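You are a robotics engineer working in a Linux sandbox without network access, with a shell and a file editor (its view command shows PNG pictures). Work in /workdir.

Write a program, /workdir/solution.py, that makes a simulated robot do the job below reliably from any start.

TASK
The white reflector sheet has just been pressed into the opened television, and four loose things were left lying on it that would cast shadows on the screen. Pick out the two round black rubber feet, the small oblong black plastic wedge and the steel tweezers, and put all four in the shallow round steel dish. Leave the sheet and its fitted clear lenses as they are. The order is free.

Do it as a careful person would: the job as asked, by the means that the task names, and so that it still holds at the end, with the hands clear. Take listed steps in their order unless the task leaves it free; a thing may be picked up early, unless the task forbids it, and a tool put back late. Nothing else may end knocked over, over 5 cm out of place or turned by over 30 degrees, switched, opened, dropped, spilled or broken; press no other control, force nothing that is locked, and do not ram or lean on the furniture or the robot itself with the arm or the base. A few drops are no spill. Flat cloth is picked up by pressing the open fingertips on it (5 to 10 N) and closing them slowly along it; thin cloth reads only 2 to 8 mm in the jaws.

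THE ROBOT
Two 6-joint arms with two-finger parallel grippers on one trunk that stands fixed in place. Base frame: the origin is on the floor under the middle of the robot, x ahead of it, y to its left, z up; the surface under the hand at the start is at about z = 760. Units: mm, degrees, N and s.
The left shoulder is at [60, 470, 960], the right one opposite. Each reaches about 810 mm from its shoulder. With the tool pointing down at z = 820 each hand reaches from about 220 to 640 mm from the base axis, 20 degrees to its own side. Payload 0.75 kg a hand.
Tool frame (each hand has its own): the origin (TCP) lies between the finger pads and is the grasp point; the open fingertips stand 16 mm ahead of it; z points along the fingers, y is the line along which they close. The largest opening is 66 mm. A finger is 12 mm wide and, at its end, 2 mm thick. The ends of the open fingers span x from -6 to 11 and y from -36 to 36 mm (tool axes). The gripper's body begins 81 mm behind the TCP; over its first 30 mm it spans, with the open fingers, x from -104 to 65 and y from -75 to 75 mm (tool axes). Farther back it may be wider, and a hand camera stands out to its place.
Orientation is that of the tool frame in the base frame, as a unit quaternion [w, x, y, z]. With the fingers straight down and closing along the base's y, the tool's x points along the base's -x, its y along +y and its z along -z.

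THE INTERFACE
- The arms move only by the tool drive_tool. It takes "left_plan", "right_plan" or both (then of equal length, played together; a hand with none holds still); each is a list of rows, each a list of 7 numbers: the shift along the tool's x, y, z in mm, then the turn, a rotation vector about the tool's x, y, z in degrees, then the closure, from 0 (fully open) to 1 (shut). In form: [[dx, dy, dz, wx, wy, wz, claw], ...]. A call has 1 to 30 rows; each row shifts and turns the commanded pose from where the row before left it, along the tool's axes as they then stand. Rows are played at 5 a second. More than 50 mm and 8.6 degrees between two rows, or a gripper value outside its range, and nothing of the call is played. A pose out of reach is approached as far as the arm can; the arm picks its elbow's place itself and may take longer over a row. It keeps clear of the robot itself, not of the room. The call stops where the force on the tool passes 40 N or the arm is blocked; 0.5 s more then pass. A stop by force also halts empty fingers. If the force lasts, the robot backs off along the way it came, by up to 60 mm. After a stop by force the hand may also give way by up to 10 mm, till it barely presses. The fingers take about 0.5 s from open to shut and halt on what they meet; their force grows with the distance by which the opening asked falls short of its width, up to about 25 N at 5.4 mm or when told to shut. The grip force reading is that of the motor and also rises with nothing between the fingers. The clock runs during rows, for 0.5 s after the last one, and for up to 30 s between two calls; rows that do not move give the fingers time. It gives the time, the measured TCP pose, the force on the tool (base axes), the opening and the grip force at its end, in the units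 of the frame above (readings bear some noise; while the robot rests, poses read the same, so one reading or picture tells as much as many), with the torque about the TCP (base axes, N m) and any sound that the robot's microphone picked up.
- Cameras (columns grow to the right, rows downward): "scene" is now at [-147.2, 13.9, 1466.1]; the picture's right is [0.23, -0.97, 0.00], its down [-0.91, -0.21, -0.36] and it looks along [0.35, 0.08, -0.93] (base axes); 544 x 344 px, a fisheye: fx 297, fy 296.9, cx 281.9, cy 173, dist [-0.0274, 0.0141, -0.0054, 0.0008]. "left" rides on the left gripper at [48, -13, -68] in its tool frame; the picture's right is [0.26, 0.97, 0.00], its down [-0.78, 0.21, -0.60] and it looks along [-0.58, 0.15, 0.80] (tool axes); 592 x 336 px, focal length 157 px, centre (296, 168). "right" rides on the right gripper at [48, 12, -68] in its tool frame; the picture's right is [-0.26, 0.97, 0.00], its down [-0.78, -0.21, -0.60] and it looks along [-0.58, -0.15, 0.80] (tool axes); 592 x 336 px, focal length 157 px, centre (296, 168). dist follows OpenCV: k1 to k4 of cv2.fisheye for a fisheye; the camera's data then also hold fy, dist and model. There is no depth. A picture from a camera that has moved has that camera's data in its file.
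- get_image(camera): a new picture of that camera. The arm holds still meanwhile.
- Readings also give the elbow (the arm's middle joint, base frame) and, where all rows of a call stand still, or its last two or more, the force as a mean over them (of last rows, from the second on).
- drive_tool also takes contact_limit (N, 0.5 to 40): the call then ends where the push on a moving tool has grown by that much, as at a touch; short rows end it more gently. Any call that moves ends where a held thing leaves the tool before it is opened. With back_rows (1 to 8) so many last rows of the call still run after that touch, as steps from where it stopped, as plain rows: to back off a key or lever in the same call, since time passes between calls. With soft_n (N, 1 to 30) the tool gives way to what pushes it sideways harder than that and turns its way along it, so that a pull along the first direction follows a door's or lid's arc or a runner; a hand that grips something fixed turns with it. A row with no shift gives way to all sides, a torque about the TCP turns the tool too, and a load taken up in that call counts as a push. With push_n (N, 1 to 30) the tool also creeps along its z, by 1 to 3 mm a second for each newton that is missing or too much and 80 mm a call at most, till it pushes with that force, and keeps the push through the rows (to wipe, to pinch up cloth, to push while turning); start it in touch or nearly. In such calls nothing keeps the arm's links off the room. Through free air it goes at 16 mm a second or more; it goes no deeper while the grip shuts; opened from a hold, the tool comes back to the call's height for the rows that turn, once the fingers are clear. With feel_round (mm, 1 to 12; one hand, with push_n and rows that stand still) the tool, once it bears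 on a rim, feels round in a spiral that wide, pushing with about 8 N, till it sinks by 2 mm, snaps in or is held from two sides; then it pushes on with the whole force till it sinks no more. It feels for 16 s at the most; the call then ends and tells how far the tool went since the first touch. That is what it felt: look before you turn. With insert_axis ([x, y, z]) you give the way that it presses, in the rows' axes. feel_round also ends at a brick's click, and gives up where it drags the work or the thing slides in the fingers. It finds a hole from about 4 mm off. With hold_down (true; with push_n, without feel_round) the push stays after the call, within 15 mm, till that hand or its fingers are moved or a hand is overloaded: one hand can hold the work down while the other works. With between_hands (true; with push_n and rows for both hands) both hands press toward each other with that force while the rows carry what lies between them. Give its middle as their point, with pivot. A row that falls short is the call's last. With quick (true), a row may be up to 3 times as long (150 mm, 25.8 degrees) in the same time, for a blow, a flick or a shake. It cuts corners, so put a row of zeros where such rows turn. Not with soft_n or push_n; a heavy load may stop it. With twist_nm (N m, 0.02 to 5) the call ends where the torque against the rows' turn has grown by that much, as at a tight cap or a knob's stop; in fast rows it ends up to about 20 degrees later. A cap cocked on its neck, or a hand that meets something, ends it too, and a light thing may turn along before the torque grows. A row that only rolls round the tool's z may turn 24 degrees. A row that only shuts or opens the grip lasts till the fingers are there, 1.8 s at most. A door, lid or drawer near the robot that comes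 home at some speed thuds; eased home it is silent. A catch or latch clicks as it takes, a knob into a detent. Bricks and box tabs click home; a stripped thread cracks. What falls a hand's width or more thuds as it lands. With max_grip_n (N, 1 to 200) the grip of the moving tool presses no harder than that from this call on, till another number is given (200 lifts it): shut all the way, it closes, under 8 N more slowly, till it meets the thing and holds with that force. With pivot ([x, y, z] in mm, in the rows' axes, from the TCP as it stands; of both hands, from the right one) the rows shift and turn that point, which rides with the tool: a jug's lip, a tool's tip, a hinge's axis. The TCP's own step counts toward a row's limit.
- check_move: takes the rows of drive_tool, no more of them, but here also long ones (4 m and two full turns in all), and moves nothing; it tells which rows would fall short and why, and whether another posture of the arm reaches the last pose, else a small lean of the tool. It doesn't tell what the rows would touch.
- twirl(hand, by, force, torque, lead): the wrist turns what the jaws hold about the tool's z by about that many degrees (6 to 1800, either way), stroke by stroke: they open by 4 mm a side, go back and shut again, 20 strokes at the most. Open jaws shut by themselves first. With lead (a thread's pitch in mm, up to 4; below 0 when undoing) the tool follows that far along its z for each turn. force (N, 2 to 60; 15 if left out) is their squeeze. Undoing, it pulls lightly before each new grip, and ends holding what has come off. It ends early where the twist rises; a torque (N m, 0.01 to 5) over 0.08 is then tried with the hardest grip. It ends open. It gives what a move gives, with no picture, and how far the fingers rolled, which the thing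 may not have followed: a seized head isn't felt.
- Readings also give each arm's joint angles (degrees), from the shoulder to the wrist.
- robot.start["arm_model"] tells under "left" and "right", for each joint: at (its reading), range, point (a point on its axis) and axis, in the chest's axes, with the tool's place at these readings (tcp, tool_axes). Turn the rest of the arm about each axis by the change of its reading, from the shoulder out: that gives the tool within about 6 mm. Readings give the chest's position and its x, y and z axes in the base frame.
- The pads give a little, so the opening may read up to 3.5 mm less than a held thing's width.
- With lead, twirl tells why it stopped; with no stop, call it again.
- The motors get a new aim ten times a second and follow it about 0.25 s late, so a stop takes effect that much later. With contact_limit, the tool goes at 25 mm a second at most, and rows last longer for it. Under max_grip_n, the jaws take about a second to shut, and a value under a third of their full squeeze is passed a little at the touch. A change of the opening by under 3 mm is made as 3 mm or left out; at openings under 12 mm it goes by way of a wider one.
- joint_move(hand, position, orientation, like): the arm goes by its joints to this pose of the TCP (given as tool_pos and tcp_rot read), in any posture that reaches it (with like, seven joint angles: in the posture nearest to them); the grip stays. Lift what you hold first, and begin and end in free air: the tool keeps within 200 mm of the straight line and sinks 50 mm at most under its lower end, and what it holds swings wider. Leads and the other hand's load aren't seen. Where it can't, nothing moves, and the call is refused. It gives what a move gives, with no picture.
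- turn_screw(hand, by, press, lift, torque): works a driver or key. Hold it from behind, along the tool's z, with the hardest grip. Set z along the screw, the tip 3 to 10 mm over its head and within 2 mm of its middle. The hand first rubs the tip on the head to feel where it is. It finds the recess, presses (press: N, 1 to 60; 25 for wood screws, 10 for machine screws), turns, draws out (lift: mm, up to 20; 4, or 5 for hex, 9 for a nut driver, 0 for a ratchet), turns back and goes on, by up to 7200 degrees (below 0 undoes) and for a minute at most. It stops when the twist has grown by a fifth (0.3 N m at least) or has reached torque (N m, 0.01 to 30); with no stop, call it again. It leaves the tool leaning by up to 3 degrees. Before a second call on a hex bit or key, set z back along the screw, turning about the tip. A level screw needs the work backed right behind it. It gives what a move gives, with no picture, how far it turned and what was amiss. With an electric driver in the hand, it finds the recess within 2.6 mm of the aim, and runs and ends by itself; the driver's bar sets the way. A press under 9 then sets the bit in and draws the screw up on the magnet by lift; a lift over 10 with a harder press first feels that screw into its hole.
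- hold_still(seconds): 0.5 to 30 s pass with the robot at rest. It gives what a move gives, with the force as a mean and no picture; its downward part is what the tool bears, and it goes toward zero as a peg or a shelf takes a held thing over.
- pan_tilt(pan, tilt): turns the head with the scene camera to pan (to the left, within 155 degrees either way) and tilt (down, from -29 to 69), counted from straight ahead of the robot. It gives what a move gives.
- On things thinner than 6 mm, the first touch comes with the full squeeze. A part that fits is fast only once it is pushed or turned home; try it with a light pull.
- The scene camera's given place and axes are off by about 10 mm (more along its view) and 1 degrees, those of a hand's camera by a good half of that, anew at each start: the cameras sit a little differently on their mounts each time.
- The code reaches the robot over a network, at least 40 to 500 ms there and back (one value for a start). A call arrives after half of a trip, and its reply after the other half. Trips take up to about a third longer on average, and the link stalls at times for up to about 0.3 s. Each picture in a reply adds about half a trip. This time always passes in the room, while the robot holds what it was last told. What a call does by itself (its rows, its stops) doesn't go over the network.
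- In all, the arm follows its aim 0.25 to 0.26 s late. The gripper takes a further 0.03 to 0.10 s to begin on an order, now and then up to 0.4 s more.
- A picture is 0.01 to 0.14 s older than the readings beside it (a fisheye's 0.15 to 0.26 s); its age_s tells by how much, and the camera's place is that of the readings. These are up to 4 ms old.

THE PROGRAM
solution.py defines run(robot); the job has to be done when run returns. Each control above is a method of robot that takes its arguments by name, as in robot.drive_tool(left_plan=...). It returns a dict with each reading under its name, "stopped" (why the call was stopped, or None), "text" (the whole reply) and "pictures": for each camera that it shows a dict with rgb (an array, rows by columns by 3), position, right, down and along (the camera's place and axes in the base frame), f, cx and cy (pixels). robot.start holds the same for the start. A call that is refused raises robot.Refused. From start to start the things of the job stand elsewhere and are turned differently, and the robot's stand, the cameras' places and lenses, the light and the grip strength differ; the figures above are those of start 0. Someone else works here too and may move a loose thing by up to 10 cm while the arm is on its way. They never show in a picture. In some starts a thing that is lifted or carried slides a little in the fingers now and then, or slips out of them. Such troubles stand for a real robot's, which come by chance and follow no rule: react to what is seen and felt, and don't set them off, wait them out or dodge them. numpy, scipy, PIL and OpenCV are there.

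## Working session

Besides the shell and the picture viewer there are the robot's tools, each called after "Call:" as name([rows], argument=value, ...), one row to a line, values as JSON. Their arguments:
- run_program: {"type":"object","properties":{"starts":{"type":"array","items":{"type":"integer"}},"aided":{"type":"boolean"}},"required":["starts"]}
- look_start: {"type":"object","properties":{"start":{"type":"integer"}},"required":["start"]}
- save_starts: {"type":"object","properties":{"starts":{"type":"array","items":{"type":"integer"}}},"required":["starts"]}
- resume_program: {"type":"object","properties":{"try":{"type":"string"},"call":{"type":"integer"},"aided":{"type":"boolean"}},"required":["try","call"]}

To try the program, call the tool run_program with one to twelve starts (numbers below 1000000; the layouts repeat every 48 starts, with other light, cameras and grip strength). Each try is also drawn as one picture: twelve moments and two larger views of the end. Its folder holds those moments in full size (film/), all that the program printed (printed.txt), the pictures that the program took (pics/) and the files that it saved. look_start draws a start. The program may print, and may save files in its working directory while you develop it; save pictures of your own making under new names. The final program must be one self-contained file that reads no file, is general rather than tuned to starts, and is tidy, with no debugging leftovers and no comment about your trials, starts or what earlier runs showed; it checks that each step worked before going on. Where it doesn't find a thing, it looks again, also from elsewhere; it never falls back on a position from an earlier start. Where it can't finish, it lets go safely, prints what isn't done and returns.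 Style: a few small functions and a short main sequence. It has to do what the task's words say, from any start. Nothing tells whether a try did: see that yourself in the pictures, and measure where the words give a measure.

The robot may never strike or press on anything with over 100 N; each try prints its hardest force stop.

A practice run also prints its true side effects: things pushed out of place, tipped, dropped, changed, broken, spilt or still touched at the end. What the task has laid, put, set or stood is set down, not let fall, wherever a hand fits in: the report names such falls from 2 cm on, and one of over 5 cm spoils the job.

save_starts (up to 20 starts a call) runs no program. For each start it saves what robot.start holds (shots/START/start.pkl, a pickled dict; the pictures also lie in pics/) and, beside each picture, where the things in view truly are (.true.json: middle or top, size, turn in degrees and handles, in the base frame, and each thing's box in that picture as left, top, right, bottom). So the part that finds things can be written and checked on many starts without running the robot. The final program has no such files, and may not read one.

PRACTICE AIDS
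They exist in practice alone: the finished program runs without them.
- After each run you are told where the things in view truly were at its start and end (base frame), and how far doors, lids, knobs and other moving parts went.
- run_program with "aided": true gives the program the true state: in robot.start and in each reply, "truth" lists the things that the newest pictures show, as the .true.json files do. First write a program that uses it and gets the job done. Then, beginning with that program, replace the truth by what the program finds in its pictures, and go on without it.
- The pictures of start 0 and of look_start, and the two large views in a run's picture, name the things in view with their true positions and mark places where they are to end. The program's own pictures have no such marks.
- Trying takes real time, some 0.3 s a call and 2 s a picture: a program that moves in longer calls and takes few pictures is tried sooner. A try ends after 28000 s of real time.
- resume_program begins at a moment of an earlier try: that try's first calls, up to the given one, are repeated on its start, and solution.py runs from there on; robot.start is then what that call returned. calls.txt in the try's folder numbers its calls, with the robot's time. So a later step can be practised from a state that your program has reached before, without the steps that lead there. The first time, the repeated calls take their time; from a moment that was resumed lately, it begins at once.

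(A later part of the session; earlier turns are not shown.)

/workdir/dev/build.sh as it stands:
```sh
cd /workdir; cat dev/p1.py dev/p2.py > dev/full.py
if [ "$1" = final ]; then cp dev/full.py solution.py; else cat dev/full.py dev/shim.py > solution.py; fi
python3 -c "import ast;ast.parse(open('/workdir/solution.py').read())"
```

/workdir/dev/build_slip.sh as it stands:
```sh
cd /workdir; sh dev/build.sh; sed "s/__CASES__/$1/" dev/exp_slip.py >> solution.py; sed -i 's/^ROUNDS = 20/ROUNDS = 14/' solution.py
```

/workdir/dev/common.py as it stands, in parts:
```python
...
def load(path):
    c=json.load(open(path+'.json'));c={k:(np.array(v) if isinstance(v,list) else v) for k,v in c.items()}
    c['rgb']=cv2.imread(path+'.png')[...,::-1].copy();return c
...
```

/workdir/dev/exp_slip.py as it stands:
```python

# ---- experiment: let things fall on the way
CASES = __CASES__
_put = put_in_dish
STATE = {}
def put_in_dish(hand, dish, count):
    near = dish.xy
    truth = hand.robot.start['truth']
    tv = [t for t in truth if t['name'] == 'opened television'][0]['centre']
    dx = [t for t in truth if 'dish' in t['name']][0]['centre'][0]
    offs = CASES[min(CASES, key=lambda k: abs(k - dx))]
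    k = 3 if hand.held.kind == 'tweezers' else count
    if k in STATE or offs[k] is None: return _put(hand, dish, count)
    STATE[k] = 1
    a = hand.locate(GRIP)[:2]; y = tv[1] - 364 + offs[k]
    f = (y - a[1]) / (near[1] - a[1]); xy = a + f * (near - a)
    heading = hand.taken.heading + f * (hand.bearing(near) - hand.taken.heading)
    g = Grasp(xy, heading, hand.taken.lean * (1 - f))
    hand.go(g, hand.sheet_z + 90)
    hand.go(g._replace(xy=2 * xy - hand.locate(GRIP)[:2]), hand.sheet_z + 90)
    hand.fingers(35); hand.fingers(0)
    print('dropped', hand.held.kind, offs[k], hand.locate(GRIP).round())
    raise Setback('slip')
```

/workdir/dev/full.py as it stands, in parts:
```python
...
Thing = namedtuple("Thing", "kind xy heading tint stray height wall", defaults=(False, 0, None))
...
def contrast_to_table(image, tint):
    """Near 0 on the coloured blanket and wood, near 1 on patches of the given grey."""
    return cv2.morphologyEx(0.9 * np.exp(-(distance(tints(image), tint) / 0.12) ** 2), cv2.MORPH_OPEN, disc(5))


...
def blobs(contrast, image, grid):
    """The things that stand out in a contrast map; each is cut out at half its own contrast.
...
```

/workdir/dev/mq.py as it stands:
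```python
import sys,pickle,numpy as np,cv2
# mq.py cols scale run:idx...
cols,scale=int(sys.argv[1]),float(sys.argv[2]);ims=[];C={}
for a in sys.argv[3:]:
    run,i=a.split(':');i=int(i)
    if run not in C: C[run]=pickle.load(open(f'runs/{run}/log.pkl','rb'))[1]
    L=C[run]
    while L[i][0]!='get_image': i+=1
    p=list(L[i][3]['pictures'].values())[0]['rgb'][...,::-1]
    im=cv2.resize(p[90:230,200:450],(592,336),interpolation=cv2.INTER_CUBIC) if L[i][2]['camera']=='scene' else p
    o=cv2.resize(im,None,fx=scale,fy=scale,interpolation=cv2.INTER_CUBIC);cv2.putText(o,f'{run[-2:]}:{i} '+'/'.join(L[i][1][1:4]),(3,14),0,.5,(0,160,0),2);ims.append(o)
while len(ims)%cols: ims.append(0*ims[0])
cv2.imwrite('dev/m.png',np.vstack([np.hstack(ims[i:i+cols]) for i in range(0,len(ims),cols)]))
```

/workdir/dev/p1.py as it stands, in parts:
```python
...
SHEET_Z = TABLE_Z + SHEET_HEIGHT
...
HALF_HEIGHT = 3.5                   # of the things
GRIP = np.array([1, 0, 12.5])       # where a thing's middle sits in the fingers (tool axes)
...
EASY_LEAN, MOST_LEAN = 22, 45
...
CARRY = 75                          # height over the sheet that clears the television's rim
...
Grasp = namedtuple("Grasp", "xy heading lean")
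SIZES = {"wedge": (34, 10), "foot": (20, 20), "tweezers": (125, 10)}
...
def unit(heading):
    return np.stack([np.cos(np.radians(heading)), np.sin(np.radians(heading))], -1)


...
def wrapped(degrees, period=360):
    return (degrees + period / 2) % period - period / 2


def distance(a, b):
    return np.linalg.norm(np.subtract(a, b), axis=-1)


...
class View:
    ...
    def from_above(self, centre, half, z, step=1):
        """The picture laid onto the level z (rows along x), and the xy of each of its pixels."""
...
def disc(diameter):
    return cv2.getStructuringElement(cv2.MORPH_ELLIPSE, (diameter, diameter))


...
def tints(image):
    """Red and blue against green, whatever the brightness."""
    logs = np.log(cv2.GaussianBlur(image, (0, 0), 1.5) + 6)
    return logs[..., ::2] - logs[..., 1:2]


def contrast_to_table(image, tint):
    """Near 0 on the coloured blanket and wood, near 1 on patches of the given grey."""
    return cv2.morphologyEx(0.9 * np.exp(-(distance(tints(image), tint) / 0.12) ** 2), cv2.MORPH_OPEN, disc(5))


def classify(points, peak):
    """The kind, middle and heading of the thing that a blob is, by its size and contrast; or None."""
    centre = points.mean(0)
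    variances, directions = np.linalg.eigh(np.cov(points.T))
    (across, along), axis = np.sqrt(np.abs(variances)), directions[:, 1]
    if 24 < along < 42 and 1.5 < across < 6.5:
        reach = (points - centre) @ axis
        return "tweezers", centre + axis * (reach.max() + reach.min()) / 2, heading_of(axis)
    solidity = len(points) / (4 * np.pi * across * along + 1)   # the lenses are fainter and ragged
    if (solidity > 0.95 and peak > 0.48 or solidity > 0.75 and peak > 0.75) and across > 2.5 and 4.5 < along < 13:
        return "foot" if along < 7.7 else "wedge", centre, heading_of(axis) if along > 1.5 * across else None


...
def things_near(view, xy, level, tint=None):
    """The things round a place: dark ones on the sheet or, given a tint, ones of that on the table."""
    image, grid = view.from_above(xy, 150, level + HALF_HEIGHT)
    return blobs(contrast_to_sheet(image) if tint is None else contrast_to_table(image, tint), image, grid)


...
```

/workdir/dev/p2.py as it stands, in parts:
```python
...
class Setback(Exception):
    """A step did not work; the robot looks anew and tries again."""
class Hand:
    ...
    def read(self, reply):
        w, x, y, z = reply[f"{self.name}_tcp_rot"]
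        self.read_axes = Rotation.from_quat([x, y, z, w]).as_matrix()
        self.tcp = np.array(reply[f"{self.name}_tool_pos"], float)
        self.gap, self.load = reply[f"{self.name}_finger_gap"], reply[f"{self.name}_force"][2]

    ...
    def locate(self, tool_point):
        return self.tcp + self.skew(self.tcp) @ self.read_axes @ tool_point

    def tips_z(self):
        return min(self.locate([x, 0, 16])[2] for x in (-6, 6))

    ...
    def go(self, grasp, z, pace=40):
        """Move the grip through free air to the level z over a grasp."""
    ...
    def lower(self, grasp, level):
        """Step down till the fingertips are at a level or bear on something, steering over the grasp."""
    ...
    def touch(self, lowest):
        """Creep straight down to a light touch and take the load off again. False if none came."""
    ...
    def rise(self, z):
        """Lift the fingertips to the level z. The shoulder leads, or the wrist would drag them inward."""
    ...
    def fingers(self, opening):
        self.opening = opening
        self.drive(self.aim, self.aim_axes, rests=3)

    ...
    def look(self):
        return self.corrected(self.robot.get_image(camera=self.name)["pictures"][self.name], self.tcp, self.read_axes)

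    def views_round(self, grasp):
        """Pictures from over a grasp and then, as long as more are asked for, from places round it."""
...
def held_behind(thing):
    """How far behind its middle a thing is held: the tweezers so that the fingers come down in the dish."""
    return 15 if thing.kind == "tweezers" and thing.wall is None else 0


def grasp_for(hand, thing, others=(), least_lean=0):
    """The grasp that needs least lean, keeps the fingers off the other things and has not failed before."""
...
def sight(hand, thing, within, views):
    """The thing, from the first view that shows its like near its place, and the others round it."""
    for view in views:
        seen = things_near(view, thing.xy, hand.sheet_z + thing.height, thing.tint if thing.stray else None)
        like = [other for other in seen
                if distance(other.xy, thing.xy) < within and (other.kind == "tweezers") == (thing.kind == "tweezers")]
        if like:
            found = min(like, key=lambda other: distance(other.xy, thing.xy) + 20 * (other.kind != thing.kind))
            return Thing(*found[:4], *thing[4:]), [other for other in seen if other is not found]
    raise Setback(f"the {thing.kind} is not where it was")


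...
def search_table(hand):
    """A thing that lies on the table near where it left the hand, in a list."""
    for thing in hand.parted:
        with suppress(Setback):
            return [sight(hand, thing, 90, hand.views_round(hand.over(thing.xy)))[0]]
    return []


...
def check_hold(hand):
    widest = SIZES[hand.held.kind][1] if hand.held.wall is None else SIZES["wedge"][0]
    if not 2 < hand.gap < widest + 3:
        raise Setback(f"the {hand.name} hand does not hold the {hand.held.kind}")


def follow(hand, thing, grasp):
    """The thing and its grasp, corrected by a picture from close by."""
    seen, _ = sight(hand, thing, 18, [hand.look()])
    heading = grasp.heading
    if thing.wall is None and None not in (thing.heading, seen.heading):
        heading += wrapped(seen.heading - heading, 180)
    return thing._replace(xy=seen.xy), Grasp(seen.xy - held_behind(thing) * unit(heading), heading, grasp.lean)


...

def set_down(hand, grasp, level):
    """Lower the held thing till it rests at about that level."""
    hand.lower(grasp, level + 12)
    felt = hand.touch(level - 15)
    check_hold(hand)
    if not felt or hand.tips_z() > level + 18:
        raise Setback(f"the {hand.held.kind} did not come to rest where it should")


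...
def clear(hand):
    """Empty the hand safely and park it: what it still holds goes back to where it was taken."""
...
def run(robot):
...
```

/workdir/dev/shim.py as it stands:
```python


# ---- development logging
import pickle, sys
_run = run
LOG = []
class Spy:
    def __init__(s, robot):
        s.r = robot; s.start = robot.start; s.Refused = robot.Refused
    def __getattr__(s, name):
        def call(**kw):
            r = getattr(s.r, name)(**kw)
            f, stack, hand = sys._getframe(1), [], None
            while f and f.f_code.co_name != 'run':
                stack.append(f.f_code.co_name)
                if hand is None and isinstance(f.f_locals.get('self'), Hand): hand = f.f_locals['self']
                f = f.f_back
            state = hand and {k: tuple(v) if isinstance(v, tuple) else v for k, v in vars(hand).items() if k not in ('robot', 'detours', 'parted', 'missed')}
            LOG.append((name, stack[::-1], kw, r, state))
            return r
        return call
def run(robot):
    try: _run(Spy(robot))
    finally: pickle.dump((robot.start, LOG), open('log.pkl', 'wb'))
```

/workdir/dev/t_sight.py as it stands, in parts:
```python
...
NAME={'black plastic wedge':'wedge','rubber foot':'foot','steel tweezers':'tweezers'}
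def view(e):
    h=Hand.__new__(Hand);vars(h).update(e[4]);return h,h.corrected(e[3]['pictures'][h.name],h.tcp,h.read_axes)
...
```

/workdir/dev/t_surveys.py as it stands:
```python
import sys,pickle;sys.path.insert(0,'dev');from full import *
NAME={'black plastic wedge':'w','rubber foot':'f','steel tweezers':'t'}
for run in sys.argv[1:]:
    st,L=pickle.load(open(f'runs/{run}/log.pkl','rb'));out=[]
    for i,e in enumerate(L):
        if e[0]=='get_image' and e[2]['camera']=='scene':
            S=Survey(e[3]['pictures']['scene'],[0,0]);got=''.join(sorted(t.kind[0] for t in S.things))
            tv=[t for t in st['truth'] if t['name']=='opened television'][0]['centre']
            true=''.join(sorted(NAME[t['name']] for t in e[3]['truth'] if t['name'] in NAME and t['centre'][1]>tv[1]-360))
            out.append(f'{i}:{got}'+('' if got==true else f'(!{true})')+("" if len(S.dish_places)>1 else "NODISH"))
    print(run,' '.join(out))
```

View /workdir/dev/m.png

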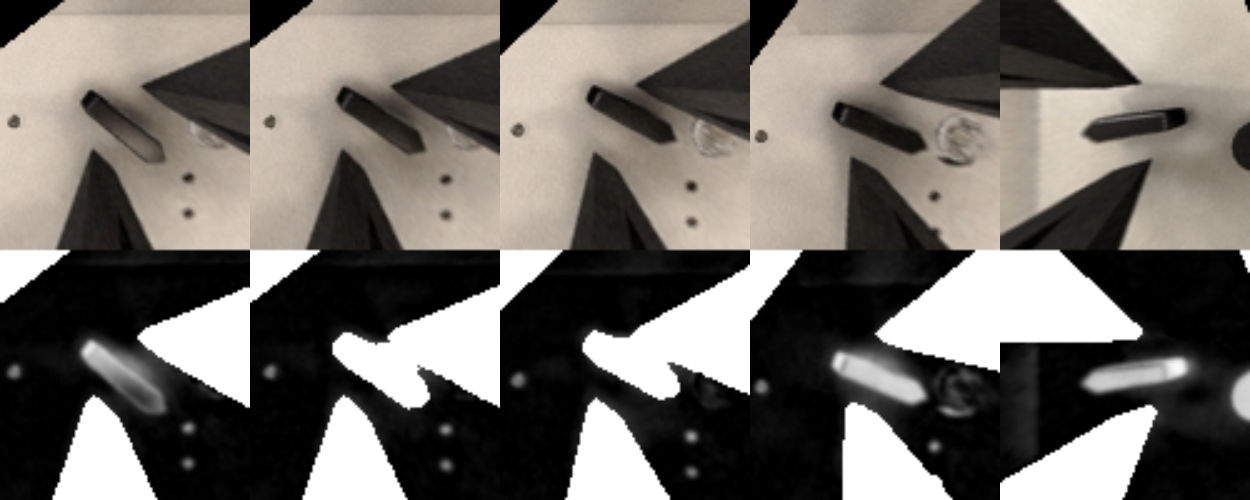

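```bash
cd /workdir; python - <<'E'
s=open('dev/p2.py').read()
old=s[s.index("def follow(hand"):s.index("def set_down(")]
new='''def follow(hand, thing, grasp, views):
    """The thing and its grasp, corrected by pictures from close by."""
    seen, _ = sight(hand, thing, 18, views)
    heading = grasp.heading
    if thing.wall is None and None not in (thing.heading, seen.heading):
        heading += wrapped(seen.heading - heading, 180)
    return thing._replace(xy=seen.xy), Grasp(seen.xy - held_behind(thing) * unit(heading), heading, grasp.lean)


def straddle(hand, thing, grasp):
    """Bring the fingertips down on either side of the thing, to a light touch."""
    for _ in range(4):
        level = hand.sheet_z + thing.height
        hand.lower(grasp, level + 18)
        above = hand.look()
        thing, grasp = follow(hand, thing, grasp, [above])
        hand.lower(grasp, level + 11)
        if not hand.touch(level - 20):
            raise Setback(f"nothing was felt beside the {thing.kind}")
        if thing.wall is None:
            hand.sheet_z = np.clip(hand.tips_z() - thing.height, SHEET_Z - 12, SHEET_Z + 12)
        thing, grasp = follow(hand, thing, grasp, [hand.look(), above])    # a finger's shadow may hide it now
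        ahead, aside = unit(grasp.heading + np.array([0, 90])) @ (grasp.xy - hand.locate(GRIP)[:2])
        if abs(ahead) < 0.2 * np.clip(SIZES[thing.kind][0], 25, 50) and abs(aside) < 6:
            return grasp
        hand.rise(level + 35)
    raise Setback(f"the fingers did not come round the {thing.kind}")


def pick(hand, thing, least_lean=0):
    """Home in on a thing, take it and lift it."""
    thing, others = sight(hand, thing, 45, hand.views_round(grasp_for(hand, thing, least_lean=least_lean)))
    grasp, width = grasp_for(hand, thing, others, least_lean), SIZES[thing.kind][1]
    if grasp.lean > MOST_LEAN:
        raise Setback(f"the {thing.kind} lies out of the {hand.name} hand's reach")
    uneven = thing.wall is not None or hand.missed
    hand.missed.append(grasp)
    hand.go(grasp, hand.sheet_z + 60 + max(thing.height, 0))
    thing, grasp = follow(hand, thing, grasp, [hand.look()])
    hand.opening = width + 22 if thing.wall is None else 48
    hand.held, hand.taken = thing, straddle(hand, thing, grasp)
    while uneven and hand.opening > width + 14:     # a finger on a slope or a lens can sink as it closes
        hand.fingers(hand.opening - 14)
        hand.touch(hand.tips_z() - 15)
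    hand.fingers(0)
    check_hold(hand)
    hand.rise(hand.sheet_z + CARRY)
    check_hold(hand)
    hand.missed.clear()


'''
s=s.replace(old,new)
s=s.replace("    uneven = thing.wall is not None or hand.missed\n","    uneven = thing.wall is not None or bool(hand.missed)\n")
open('dev/p2.py','w').write(s)
E
sh dev/build.sh; grep -n "missed" dev/p2.py
```

```text
56:        self.missed, self.parted = [], []       # grasps that failed; things where they left the hand
233:        failures = sum(distance(xy, old.xy) < 20 and abs(grasp.heading - old.heading) < 30 for old in hand.missed)
368:    uneven = thing.wall is not None or bool(hand.missed)
369:    hand.missed.append(grasp)
381:    hand.missed.clear()
```

```bash
cd /workdir; sh dev/build_slip.sh '{366:[None,20,None,-15], 431:[-18,None,30,-50], 390:[30,None,None,20]}'; cat >> solution.py <<'E'

_put2 = put_in_dish
def put_in_dish(hand, dish, count):
    k = ('moved', hand.held.kind)
    if k in STATE or (3 if hand.held.kind == 'tweezers' else count) not in STATE: return _put2(hand, dish, count)
    STATE[k] = 1
    off = {'wedge': [60, -60], 'foot': [-25, -15], 'tweezers': [-70, -40]}[hand.held.kind]
    print('dish said to be off by', off)
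    return _put2(hand, dish._replace(xy=dish.xy + off), count)
E
```

```text
(no output)
```

Call:
run_program(starts=[2,1,5], aided=true)

```text
start 2: the program ran to its end; ended at 399 s after 361 calls; force stops 0; side effects: tweezers was dropped, not set down; steel tweezers was let fall 9 cm into its place; picture: runs/029_start2/film.png
truly, at the start (base frame, mm): black plastic wedge middle [442.0, -50.0, 777.0], turned -82.0 degrees; steel screw dish middle [366.0, -301.0, 774.0], turned -99.0 degrees; rubber foot middle [450.0, 0.0, 776.0], turned -90.0 degrees; rubber foot middle [450.0, 40.0, 775.0], turned -88.0 degrees; steel tweezers middle [439.0, 92.0, 773.0], turned -4.0 degrees; red probe of the LED tester middle [600.0, -272.0, 766.0], turned -98.0 degrees; black probe of the LED tester middle [630.0, -272.0, 766.0], turned -98.0 degrees; sprung leg of the steel tweezers middle [438.0, 92.0, 776.0], turned to 3.4 degrees (shut 0.0, open 4.0); white reflector sheet middle [451.0, 199.0, 782.0], its own corners [[251.0, 548.0, 809.0], [251.0, -148.0, 809.0], [652.0, -148.0, 808.0], [652.0, 548.0, 808.0]], 100% lying open; opened television middle [450.0, 198.0, 788.0], turned -90.0 degrees
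truly, at the end (base frame, mm): black plastic wedge middle [375.0, -322.0, 770.0], turned -152.0 degrees; steel screw dish middle [370.0, -309.0, 774.0], turned -99.0 degrees; rubber foot middle [382.0, -292.0, 770.0], turned -130.0 degrees; rubber foot middle [351.0, -297.0, 770.0], turned -95.0 degrees; steel tweezers middle [388.0, -182.0, 763.0], turned 4.0 degrees; sprung leg of the steel tweezers middle [388.0, -182.0, 767.0], turned to 3.4 degrees (shut 0.0, open 4.0); white reflector sheet middle [455.0, 215.0, 782.0], its own corners [[258.0, 565.0, 807.0], [253.0, -131.0, 808.0], [653.0, -134.0, 809.0], [657.0, 562.0, 809.0]], 100% lying open; opened television middle [453.0, 214.0, 788.0], turned -90.0 degrees; black lead of the multimeter middle [399.0, 590.0, 746.0]; red probe of the LED tester middle [599.0, -272.0, 766.0], turned -98.0 degrees; red lead of the multimeter middle [440.0, 593.0, 758.0]; black probe of the LED tester middle [629.0, -272.0, 766.0], turned -98.0 degrees
truly, parts that move: sprung leg of the steel tweezers turns from 0 (shut) to 4 (open) degrees: 3.4 at the start, 3.3 to 3.4 on the way, 3.4 at the end; top drawer of the chest slides from 0 (shut) to 380 (open) mm: 0 at the start, 0 to 0 on the way, 0 at the end; second drawer of the chest slides from 0 (shut) to 380 (open) mm: 0 at the start, 0 to 0 on the way, 0 at the end
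dropped foot 20 [ 415. -147.  859.]
Trying again: slip
dish said to be off by [-25, -15]
dropped tweezers -15 [ 374. -182.  861.]
Trying again: slip
Trying again: the tweezers is not where it was
Trying again: the tweezers is not where it was
Trying again: the tweezers is not where it was
Trying again: the tweezers is not where it was
Trying again: the tweezers is not where it was
Trying again: the tweezers is not where it was
Trying again: the tweezers is not where it was
Trying again: the tweezers is not where it was
Not done: the dish shows 3 of the 3 black things, and no tweezers.

start 1: the program ran to its end; ended at 400 s after 313 calls; force stops 0; side effects: black wedge was dropped, not set down; tweezers was dropped, not set down; black plastic wedge was let fall 7 cm into its place; steel tweezers was let fall 7 cm into its place; picture: runs/029_start1/film.png
truly, at the start (base frame, mm): black plastic wedge middle [441.0, -50.0, 776.0], turned -82.0 degrees; steel screw dish middle [431.0, -352.0, 774.0], turned -123.0 degrees; rubber foot middle [450.0, -1.0, 776.0], turned -90.0 degrees; rubber foot middle [450.0, 40.0, 775.0], turned -89.0 degrees; steel tweezers middle [439.0, 92.0, 773.0], turned -4.0 degrees; sprung leg of the steel tweezers middle [438.0, 92.0, 776.0], turned to 3.4 degrees (shut 0.0, open 4.0); white reflector sheet middle [451.0, 199.0, 782.0], its own corners [[251.0, 548.0, 809.0], [251.0, -148.0, 809.0], [652.0, -148.0, 808.0], [652.0, 548.0, 808.0]], 100% lying open; opened television middle [450.0, 198.0, 788.0], turned -90.0 degrees; red probe of the LED tester middle [600.0, -273.0, 766.0], turned -98.0 degrees; heart pattern blanket middle [635.0, 93.0, 761.0], its own corners [[260.0, 583.0, 761.0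], [260.0, -365.0, 761.0], [1010.0, -365.0, 761.0], [1010.0, 432.0, 761.0]], 100% lying open; black probe of the LED tester middle [630.0, -273.0, 766.0], turned -98.0 degrees
truly, at the end (base frame, mm): black plastic wedge middle [435.0, -191.0, 766.0], turned -121.0 degrees; steel screw dish middle [434.0, -352.0, 774.0], turned -123.0 degrees; rubber foot middle [439.0, -374.0, 770.0], turned -121.0 degrees; rubber foot middle [444.0, -341.0, 770.0], turned -123.0 degrees; steel tweezers middle [431.0, -218.0, 763.0], turned 2.0 degrees; sprung leg of the steel tweezers middle [431.0, -218.0, 767.0], turned to 3.4 degrees (shut 0.0, open 4.0); white reflector sheet middle [453.0, 200.0, 782.0], its own corners [[252.0, 548.0, 808.0], [253.0, -148.0, 808.0], [653.0, -147.0, 809.0], [653.0, 549.0, 809.0]], 100% lying open; opened television middle [450.0, 198.0, 788.0], turned -90.0 degrees; black lead of the multimeter middle [399.0, 588.0, 746.0]; red probe of the multimeter middle [423.0, 604.0, 764.0], turned 0.0 degrees; red lead of the multimeter middle [439.0, 589.0, 758.0]; red probe of the LED tester middle [600.0, -273.0, 766.0], turned -98.0 degrees; black probe of the LED tester middle [630.0, -273.0, 766.0], turned -98.0 degrees
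truly, parts that move: sprung leg of the steel tweezers turns from 0 (shut) to 4 (open) degrees: 3.4 at the start, 3.3 to 3.5 on the way, 3.4 at the end; top drawer of the chest slides from 0 (shut) to 380 (open) mm: 0 at the start, 0 to 0 on the way, 0 at the end
dropped wedge -18 [ 437. -185.  855.]
Trying again: slip
Trying again: the foot is not where it was
Trying again: the wedge is not where it was
Trying again: the foot is not where it was
dish said to be off by [-25, -15]
dropped tweezers -50 [ 414. -218.  857.]
Trying again: slip
Trying again: the foot is not where it was
Trying again: the wedge is not where it was
Trying again: the foot is not where it was
Trying again: the wedge is not where it was
Trying again: the foot is not where it was
Trying again: the foot is not where it was
Not done: the dish shows 2 of the 3 black things, and no tweezers.

start 5: the program ran to its end; ended at 358 s after 309 calls; force stops 0; side effects: none; picture: runs/029_start5/film.png
truly, at the start (base frame, mm): black plastic wedge middle [441.0, -50.0, 776.0], turned -84.0 degrees; steel screw dish middle [390.0, -222.0, 774.0], turned -4.0 degrees; rubber foot middle [450.0, 40.0, 775.0], turned -89.0 degrees; steel tweezers middle [439.0, 92.0, 773.0], turned -4.0 degrees; sprung leg of the steel tweezers middle [438.0, 92.0, 776.0], turned to 3.4 degrees (shut 0.0, open 4.0); white reflector sheet middle [451.0, 199.0, 782.0], its own corners [[251.0, 548.0, 809.0], [251.0, -148.0, 809.0], [652.0, -148.0, 808.0], [652.0, 548.0, 808.0]], 100% lying open; opened television middle [450.0, 198.0, 788.0], turned -90.0 degrees; heart pattern blanket middle [635.0, 93.0, 761.0], its own corners [[260.0, 583.0, 761.0], [260.0, -365.0, 761.0], [1010.0,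 -365.0, 761.0], [1010.0, 432.0, 761.0]], 100% lying open; red probe of the LED tester middle [600.0, -273.0, 766.0], turned -98.0 degrees; black probe of the LED tester middle [630.0, -273.0, 766.0], turned -98.0 degrees
truly, at the end (base frame, mm): black plastic wedge middle [401.0, -242.0, 770.0], turned -156.0 degrees; steel screw dish middle [394.0, -225.0, 774.0], turned -3.0 degrees; rubber foot middle [408.0, -210.0, 770.0], turned -124.0 degrees; rubber foot middle [378.0, -215.0, 770.0], turned -116.0 degrees; steel tweezers middle [420.0, -219.0, 782.0], turned 25.0 degrees; sprung leg of the steel tweezers middle [419.0, -219.0, 785.0], turned to 3.4 degrees (shut 0.0, open 4.0); white reflector sheet middle [452.0, 201.0, 782.0], its own corners [[251.0, 549.0, 808.0], [253.0, -147.0, 808.0], [653.0, -146.0, 809.0], [652.0, 550.0, 809.0]], 100% lying open; opened television middle [450.0, 199.0, 788.0], turned -90.0 degrees; black lead of the multimeter middle [399.0, 588.0, 746.0]; red lead of the multimeter middle [439.0, 589.0, 758.0]; red probe of the LED tester middle [600.0, -273.0, 766.0], turned -98.0 degrees; black probe of the LED tester middle [630.0, -273.0, 766.0], turned -98.0 degrees
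truly, parts that move: sprung leg of the steel tweezers turns from 0 (shut) to 4 (open) degrees: 3.4 at the start, 3.3 to 3.4 on the way, 3.4 at the end; top drawer of the chest slides from 0 (shut) to 380 (open) mm: 0 at the start, 0 to 0 on the way, 0 at the end
dropped wedge 30 [ 421. -137.  851.]
Trying again: slip
dish said to be off by [60, -60]
dropped tweezers 20 [ 400. -147.  855.]
Trying again: slip
dish said to be off by [-70, -40]
All four things lie in the dish.
```

```bash
cd /workdir; python dev/lg.py 029_start1 40 90 | cut -c1-125 | grep -v "lower\|touch" | head -44; python dev/mq.py 3 0.8 029_start1:46 029_start1:48 029_start1:50 029_start1:52 029_start1:54 029_start1:56 029_start1:60 029_start1:64 029_start1:68
```

```text
40 57 r survey/clear_hands/clear/let_go/fingers [ 435.9 -184.9  867.6] lag [-0.6 -1.3 -8.3] r [-0.9  1.3  0.3] F [ 4.7  4.6 -
41 60 r survey/clear_hands/clear/park/go [ 336.2 -327.6 1002.1] lag [ 5.3  1.9 -0.4] r [-0.   0.3  0.9] F [13.9  7.9  2.2] g 
42 PIC scene survey None W[435,-191,766] D[431,-352,774] F[452,0,776] F[451,40,775] T[439,93,773]
43 62 r check_dish/hover_over_dish/views_round/go [ 427.2 -350.1  880.6] lag [-3.8  0.6  4.7] r [0.4 0.  0.5] F [-15.3  -2.5 
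44 PIC right check_dish/hover_over_dish/views_round/look 773.4 W[435,-191,766] D[431,-352,774] F[452,0,776] F[451,40,775] T[4
45 66 r next_thing/search_table/sight/views_round/go [ 438.6 -187.7  880.8] lag [ 1.1 -3.4  4.9] r [ 0.3 -0.1 -0.1] F [-16.1 
46 PIC right next_thing/search_table/sight/views_round/look 773.4 W[435,-191,766] D[431,-352,774] F[451,40,775] T[439,93,773]
47 68 r move/pick/sight/views_round/go [ 436.4 -191.7  869.3] lag [ 1.1  1.8 -5.8] r [-0.5  0.8 -0. ] F [15.2  9.  -4.3] g 65
48 PIC right move/pick/sight/views_round/look 773.4 W[435,-191,766] D[431,-352,774] F[452,0,776] F[451,40,775] T[439,93,773]
49 70 r move/pick/sight/views_round/go [ 437.6 -251.5  867.4] lag [ 0.8  2.  -7.7] r [-0.2  0.9  0.2] F [16.6  6.6 -7. ] g 65
50 PIC right move/pick/sight/views_round/look 773.4 W[435,-191,766] D[431,-352,774] F[452,0,776] F[451,40,775] T[439,93,773]
51 72 r move/pick/go [ 436.8 -196.   849.8] lag [-1.4 -1.5  4.7] r [0.1 0.1 0.2] F [-13.9  -8.3   2.5] g 65.9  
52 PIC right move/pick/look 773.4 W[435,-191,766] D[431,-352,774] F[452,0,776] F[451,40,775] T[439,93,773]
53 73 r survey/clear_hands/clear/park/rise [ 438.8 -192.6  861.4] lag [ -4.4  -1.7 -12.5] r [-0.9  1.9  0.2] F [ 0.3  1.5 -8.
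54 76 r survey/clear_hands/clear/park/go [ 331.2 -329.3  999. ] lag [ 0.3  0.2 -3.5] r [-0.3  1.2  0.5] F [-0.6 -0.8 -9.8] g 
55 PIC scene survey None W[435,-191,766] D[431,-352,774] F[452,0,776] F[451,40,775] T[439,93,773]
56 78 r check_dish/hover_over_dish/views_round/go [ 428.8 -350.1  878.7] lag [-2.2  0.6  2.8] r [0.3 0.  0.5] F [-14.5  -4.  
57 PIC right check_dish/hover_over_dish/views_round/look 773.4 W[435,-191,766] D[431,-352,774] F[452,0,776] F[451,40,775] T[4
58 82 r next_thing/search_table/sight/views_round/go [ 438.3 -187.5  880.2] lag [ 0.8 -3.2  4.3] r [ 0.1 -0.  -0.1] F [-16.4 
59 PIC right next_thing/search_table/sight/views_round/look 773.4 W[435,-191,766] D[431,-352,774] F[451,40,775] T[439,93,773]
60 84 r move/pick/sight/views_round/go [ 437.8 -191.2  869.1] lag [ 2.8  1.6 -6. ] r [-0.2  0.6 -0.1] F [14.5  8.  -3.8] g 65
61 PIC right move/pick/sight/views_round/look 773.4 W[435,-191,766] D[431,-352,774] F[452,0,776] F[451,40,775] T[439,93,773]
62 86 r move/pick/go [ 442.8 -189.3  855.2] lag [ 3.2  0.6 10.1] r [ 0.3 -0.5 -0.2] F [ 1.9 -0.1  5.9] g 65.9  
63 PIC right move/pick/look 773.4 W[435,-191,766] D[431,-352,774] F[452,0,776] F[451,40,775] T[439,93,773]
64 89 r survey/clear_hands/clear/park/go [ 330.1 -329.1  996. ] lag [-0.8  0.4 -6.5] r [-0.3  1.1  0.6] F [ -1.    1.6 -10.4]
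65 PIC scene survey None W[435,-191,766] D[431,-352,774] F[452,0,776] F[451,40,775] T[439,93,773]
66 92 r check_dish/hover_over_dish/views_round/go [ 428.  -350.6  881.7] lag [-3.   0.1  5.8] r [0.3 0.1 0.4] F [-15.   -3.4 
67 PIC right check_dish/hover_over_dish/views_round/look 773.4 W[435,-191,766] D[431,-352,774] F[452,0,776] F[451,40,775] T[4
68 95 r next_thing/search_table/sight/views_round/go [ 440.3 -186.2  879.7] lag [ 2.8 -1.9  3.8] r [ 0.3 -0.1 -0.4] F [-16.1 
69 PIC right next_thing/search_table/sight/views_round/look 773.4 W[435,-191,766] D[431,-352,774] F[451,40,775] T[439,93,773]
70 98 r move/pick/sight/views_round/go [ 436.6 -190.8  869.9] lag [ 1.6  2.4 -5.2] r [-0.4  0.5 -0.1] F [13.3  7.7 -3.5] g 65
71 PIC right move/pick/sight/views_round/look 773.4 W[435,-191,766] D[431,-352,774] F[452,0,776] F[451,40,775] T[439,93,773]
72 99 r move/pick/go [ 442.5 -187.7  853. ] lag [1.5 0.2 7.9] r [ 0.3 -0.3  0. ] F [-4.6 -2.9  4.4] g 65.9  
73 PIC right move/pick/look 773.4 W[435,-191,766] D[431,-352,774] F[452,0,776] F[451,40,775] T[439,93,773]
74 102 r survey/clear_hands/clear/park/go [ 331.4 -328.3  996.2] lag [ 0.5  1.2 -6.3] r [-0.2  1.   0.6] F [-0.1  1.  -8.9] g
75 PIC scene survey None W[435,-191,766] D[431,-352,774] F[452,0,776] F[451,40,775] T[439,93,773]
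76 105 r check_dish/hover_over_dish/views_round/go [ 428.9 -348.3  877.2] lag [-2.1  2.4  1.3] r [ 0.5 -0.   0.4] F [-14.7  -
77 PIC right check_dish/hover_over_dish/views_round/look 773.4 W[435,-191,766] D[431,-352,774] F[452,0,776] F[451,40,775] T[4
78 108 r next_thing/search_table/sight/views_round/go [ 437.7 -186.6  880.5] lag [ 0.2 -2.3  4.6] r [ 0.  -0.2 -0.5] F [-16.5
79 PIC right next_thing/search_table/sight/views_round/look 773.4 W[435,-191,766] D[431,-352,774] F[451,40,775] T[439,93,773]
80 111 r move/pick/sight/views_round/go [451.9   1.7 880.2] lag [ 3.1 -1.   4.4] r [-0.3 -0.1 -0.2] F [-15.9 -19.   -0.8] g 6
81 PIC right move/pick/sight/views_round/look 773.4 W[435,-191,766] D[431,-352,774] F[452,0,776] F[451,40,775] T[439,93,773]
82 112 r move/pick/go [455.2   4.3 855.9] lag [ 4.9  2.6 10.1] r [ 0.3 -0.8 -0.1] F [5.5 5.7 6.1] g 65.9  
83 PIC right move/pick/look 773.4 W[435,-191,766] D[431,-352,774] F[452,0,776] F[451,40,775] T[439,93,773]
```

View /workdir/dev/m.png

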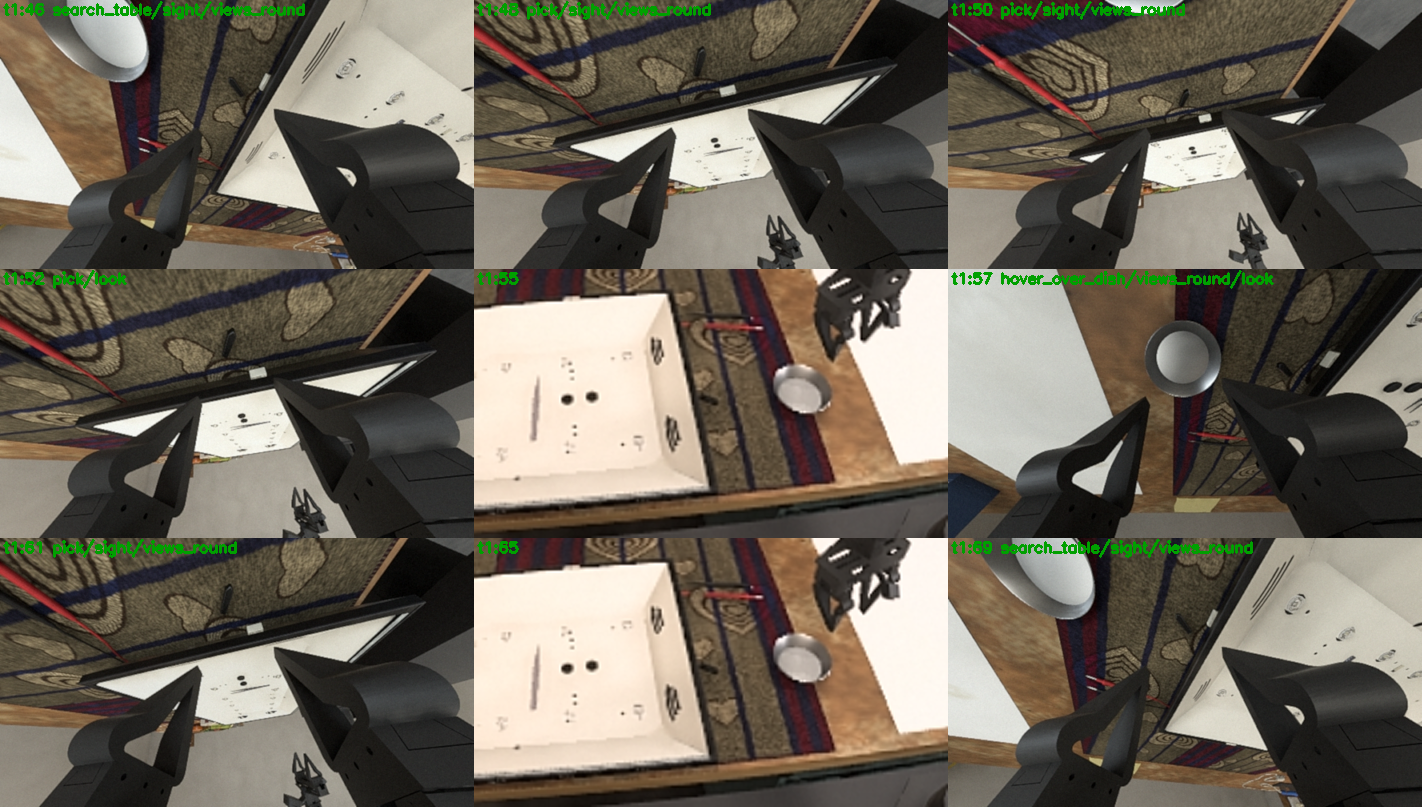

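```bash
cd /workdir; cat > dev/t_strayset.py <<'E'
import sys,pickle,glob;sys.path.insert(0,'dev');from full import *
from t_sight import view,NAME
from multiprocessing import Pool
def one(run):
    try: st,L=pickle.load(open(f'{run}/log.pkl','rb'))
    except Exception: return []
    out=[];tint={};seen=[]
    for i,e in enumerate(L):
        if e[0]!='get_image' or e[2]['camera']!='right' or not e[4] or not e[4].get('calibrated',True): continue
        try: h,v=view(e);g=h.locate(GRIP)
        except Exception: continue
        tr=e[3].get('truth',[]);D=[t['centre'][:2] for t in tr if 'dish' in t['name']] or [[0,0]]
        if len(tint)<3 and 'pick' in e[1]:
            for t in things_near(v,g[:2],h.sheet_z):
                if distance(t.xy,g[:2])<30: tint.setdefault(t.kind,t.tint)
        on=[(NAME[t['name']],np.array(t['centre'][:2])) for t in tr if t['name'] in NAME and t['centre'][2]<769 and distance(t['centre'][:2],D[0])>55]
        near=[o for o in on if distance(o[1],g[:2])<75]
        if (near or 'search_table' in e[1]) and h.gap>25 and not any(distance(g,s[0])<7 and s[1]==len(near) for s in seen):
            seen.append((g,len(near)));im,grid=v.from_above(g[:2],150,h.sheet_z-11+HALF_HEIGHT)
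            out.append(dict(run=run[5:],i=i,tag=e[1],im=im.astype(np.uint8),g=g[:2],near=near,all=[t['centre'][:2] for t in tr if t['name'] in NAME],tint=dict(tint)))
    return out
if __name__=='__main__':
    R=sum(Pool(2).map(one,sorted(glob.glob('runs/01[6-9]_start*')+glob.glob('runs/02[04-9]_start*'))),[]);pickle.dump(R,open('dev/strays.pkl','wb'))
    from collections import Counter;print(len(R),Counter((r['run'],''.join(k[0] for k,_ in r['near'])) for r in R))
E
python dev/t_strayset.py
```

```text
120 Counter({('026_start18', ''): 21, ('025_start1', ''): 15, ('025_start2', ''): 10, ('024_start2', 'w'): 8, ('024_start2', 'ft'): 7, ('024_start2', 'wf'): 6, ('024_start1', ''): 5, ('024_start2', ''): 5, ('025_start2', 'f'): 5, ('029_start1', 'w'): 5, ('029_start2', 't'): 5, ('019_start3', 'w'): 4, ('025_start2', 't'): 4, ('029_start1', 'wt'): 4, ('019_start1', 'w'): 2, ('019_start1', 'f'): 2, ('019_start1', 'wf'): 2, ('019_start2', 'w'): 2, ('019_start2', 'ff'): 2, ('019_start5', 'w'): 2, ('019_start5', 'ff'): 2, ('019_start2', 'wf'): 1, ('019_start2', 'f'): 1})
```

```bash
cd /workdir; cat > dev/t_stray.py <<'E'
import sys,pickle;sys.path.insert(0,'dev');from full import *
import full
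R=pickle.load(open('dev/strays.pkl','rb'))
def ev(fn,show=True):
    hit=n=fp=0;ims=[];txt=[]
    for r in R:
        im=r['im'].astype(np.float32);x=np.arange(-150,151);grid=np.stack(np.meshgrid(x+r['g'][0],x+r['g'][1],indexing='ij'),-1)
        for k in('foot','wedge','tweezers'):
            if k not in r['tint']: continue
            c=fn(im,Thing(k,None,None,r['tint'][k]));T=[t for t in blobs(c,im,grid) if (t.kind=='tweezers')==(k=='tweezers')]
            bad=[t for t in T if distance(t.xy,r['g'])<90 and distance(r['all']+[[0,0]],t.xy).min()>20]
            fp+=len(bad);miss=[t.xy for t in bad];lab='FP'
            for kk,xy in r['near']:
                if kk==k:
                    n+=1;ok=any(distance(t.xy,xy)<17 for t in T);hit+=ok
                    if not ok: miss=[xy];lab='miss'
            if miss:
                a,b=np.clip(np.int32(miss[0]-r['g']+150),70,230);o=np.vstack([255*(im[a-70:a+70,b-70:b+70,::-1]/255)**.6,np.dstack([c[a-70:a+70,b-70:b+70]*255]*3)]).astype(np.uint8).copy()
                cv2.putText(o,f"{r['run'][1:3]}.{r['run'][9:]}:{r['i']} {k[0]} {lab}",(2,152),0,.4,(0,255,0),1);ims.append(o)
    print('hit',hit,'of',n,'fp',fp)
    if ims:
        ims=ims[:30];ims+=[0*ims[0]]*(-len(ims)%10);cv2.imwrite('dev/m.png',np.vstack([np.hstack(ims[i:i+10]) for i in range(0,len(ims),10)]))
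if __name__=='__main__': ev(lambda im,t:contrast_to_table(im,t.tint))
E
python dev/t_stray.py
```

```text
hit 73 of 88 fp 1
```

View /workdir/dev/m.png

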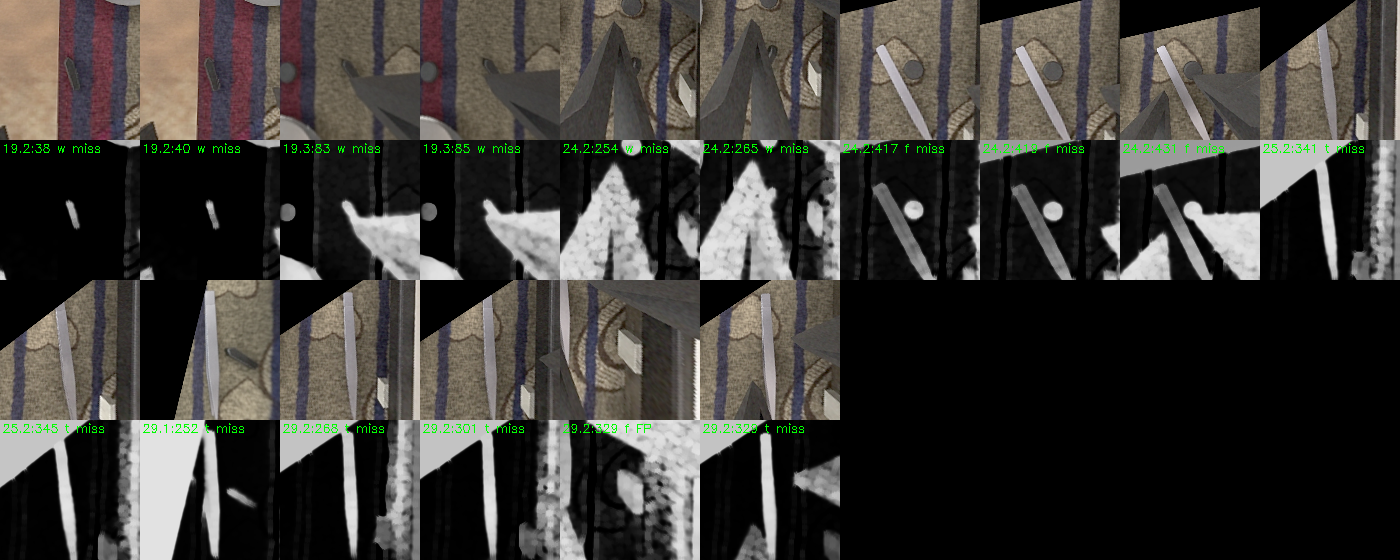

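```bash
cd /workdir; python - <<'E'
s=open('dev/p1.py').read()
old=s[s.index("def contrast_to_table"):s.index("def classify")]
new='''def contrast_to_table(image, tint):
    """Near 0 on the coloured blanket and wood, near 1 on patches of the given grey."""
    likeness = 0.9 * np.exp(-(distance(tints(image), tint) / 0.12) ** 2) * cv2.erode(np.uint8(image.any(-1)), disc(7))
    return cv2.dilate(cv2.morphologyEx(likeness, cv2.MORPH_OPEN, disc(5)), disc(3))


'''
s=s.replace(old,new);open('dev/p1.py','w').write(s)
s=open('dev/p2.py').read()
s=s.replace('''            return Thing(*found[:4], *thing[4:]), [other for other in seen if other is not found]
''','''            others = [other for other in seen if other is not found]
            return Thing(*found[:3], thing.tint if thing.stray else found.tint, *thing[4:]), others
''')
s=s.replace('''    thing, grasp = follow(hand, thing, grasp, [hand.look()])
    hand.opening''','''    with suppress(Setback):
        thing, grasp = follow(hand, thing, grasp, [hand.look()])
    hand.opening''')
open('dev/p2.py','w').write(s)
E
sh dev/build.sh; python dev/t_stray.py;  python dev/lg.py 029_start2 262 335 | cut -c1-175 | grep -v "lower\|check_dish\|park\|search_table" | sed 's/W\[[^]]*\] //; s/D\[[^]]*\] //; s/F\[[^]]*\] //g' | head -50
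```

```text
hit 77 of 88 fp 2
265 306 r move/pick/sight/views_round/go [ 383.2 -180.6  873.3] lag [-2.3  0.9 -5.2] r [-1.3  0.5 -0.2] F [12.5 11.3 -3.3] g 65.9  
266 PIC right move/pick/sight/views_round/look 776.1 T[388,-183,763]
267 307 r move/pick/go [ 390.6 -180.8  858.1] lag [0.2 3.1 9.6] r [ 0.3 -0.9 -0. ] F [3.  2.9 6.7] g 65.9  
268 PIC right move/pick/look 776.1 T[388,-183,763]
270 PIC scene survey None T[388,-183,763]
275 316 r move/pick/sight/views_round/go [ 384.4 -180.5  872.3] lag [-1.1  1.1 -6.2] r [-1.3  0.5 -0.1] F [12.3 10.2 -3.4] g 65.9  
276 PIC right move/pick/sight/views_round/look 776.1 T[388,-183,763]
277 317 r move/pick/go [ 390.9 -182.4  857.2] lag [0.9 1.6 8.7] r [ 0.3 -0.9  0.1] F [1.7 1.6 6.6] g 65.9  
278 PIC right move/pick/look 776.1 T[388,-183,763]
280 PIC scene survey None T[388,-183,763]
285 326 r move/pick/sight/views_round/go [ 383.4 -181.2  871.9] lag [-2.6  0.6 -6.6] r [-1.   0.4 -0.1] F [12.9 11.  -3.5] g 65.9  
286 PIC right move/pick/sight/views_round/look 776.1 T[388,-183,763]
287 327 r move/pick/go [ 390.2 -180.8  855.1] lag [0.7 3.3 6.6] r [ 0.4 -1.3  0.2] F [1.8 2.  7. ] g 65.9  
288 PIC right move/pick/look 776.1 T[388,-183,763]
290 PIC scene survey None T[388,-183,763]
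295 336 r move/pick/sight/views_round/go [ 384.6 -181.2  871.7] lag [-1.9  0.6 -6.8] r [-1.2  0.3 -0.1] F [12.8 10.9 -3.6] g 65.9  
296 PIC right move/pick/sight/views_round/look 776.1 T[388,-183,763]
297 338 r move/pick/go [ 389.  -181.7  857.6] lag [-0.5  2.2  9.1] r [ 0.4 -1.1  0.3] F [1.2 1.  6.3] g 65.9  
298 PIC right move/pick/look 776.1 T[388,-183,763]
301 PIC right move/pick/straddle/look 776.1 T[388,-183,763]
306 PIC scene survey None T[388,-183,763]
311 352 r move/pick/sight/views_round/go [ 385.4 -182.1  872.6] lag [-1.6 -0.3 -5.9] r [-1.2  0.2  0.2] F [12.2 10.6 -3.3] g 65.9  
312 PIC right move/pick/sight/views_round/look 776.1 T[388,-183,763]
313 354 r move/pick/go [ 391.9 -182.5  857.6] lag [1.4 1.6 9.1] r [ 0.5 -1.2 -0.1] F [2.1 1.7 7.9] g 65.9  
314 PIC right move/pick/look 776.1 T[388,-183,763]
316 PIC scene survey None T[388,-183,763]
321 362 r move/pick/sight/views_round/go [ 383.7 -180.7  871.4] lag [-2.3  1.2 -7.1] r [-1.1  0.3  0. ] F [13.5 11.  -3.7] g 65.9  
322 PIC right move/pick/sight/views_round/look 776.1 T[388,-183,763]
323 364 r move/pick/go [ 387.7 -180.8  856.6] lag [-1.8  3.3  8.1] r [ 0.1 -1.4  0.1] F [1.1 2.4 6.8] g 65.9  
324 PIC right move/pick/look 776.1 T[388,-183,763]
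329 PIC right move/pick/straddle/look 776.1 T[388,-182,763]
333 PIC scene survey None T[388,-182,763]
```

View /workdir/dev/m.png

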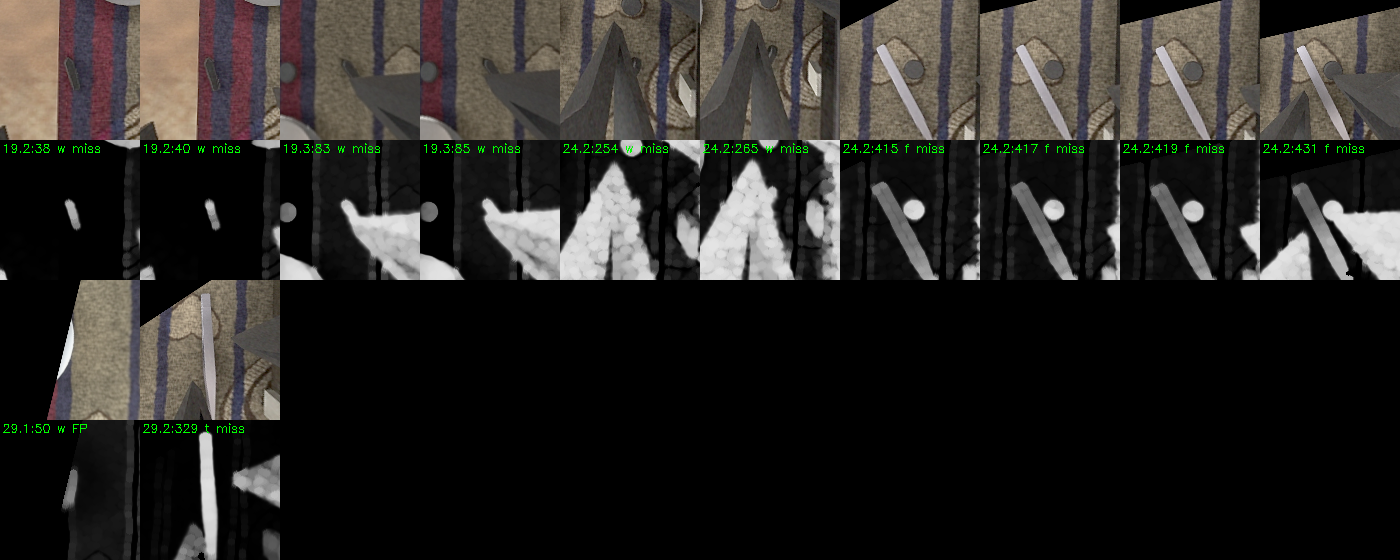

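```bash
cd /workdir; sed -i 's/and across > 2.5 and 4.5 < along < 13/and across > 2.1 and 4.5 < along < 13/' dev/p1.py; sh dev/build.sh; python dev/t_stray.py; python dev/t_sight.py 026_start18 026_start17 025_start1 025_start5 023_start6 023_start10 028_start9 029_start5 | cut -c1-300; python dev/t_surveys.py 028_start9 029_start5 027_start19 027_start21 | cut -c1-300; sh dev/build_slip.sh '{366:[-45,None,-25,-15], 431:[-18,None,-70,-50]}'
```

```text
hit 79 of 88 fp 1
026_start18 60 72:FP-wedge[351. -99.]
026_start17 42 63:FP-tweezers[515.  94.] 69:FP-tweezers[520.  87.] 143:FP-tweezers[504.  88.] 145:FP-tweezers[ 429. -103.]
025_start1 64 296:FP-wedge[ 356. -132.]
025_start5 42 
023_start6 36 
023_start10 38 
028_start9 54 28:FP-wedge[ 407. -102.] 83:MISS-wedge 104:MISS-wedge 125:MISS-wedge 218:FP-tweezers[434. -53.] 218:FP-tweezers[506. 137.] 337:MISS-tweezers
029_start5 38 
028_start9 3:fftw(!ffw) 15:fftw 66:fftw(!fw) 87:fftw 108:fftw 130:fftw 169:fftw(!fft) 213:ftw(!ft) 252:ftw(!ft) 296:tw(!t) 331:tw(!t) 373:w(!) 415:
029_start5 3:fftw(!ftw) 15:fftw 42:fftw 95:fft 134:ft 174:t 216:t 243:t 305:
027_start19 3:fftw(!tw) 15:fftw 60:fftw(!ftw) 100:fft 135:fft 172:ft 208:ft 247:t 278:t 319:
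027_start21 3:fftw 15:fftw 56:fft 95:ft 142:ft 182:t 214:t 254:
```

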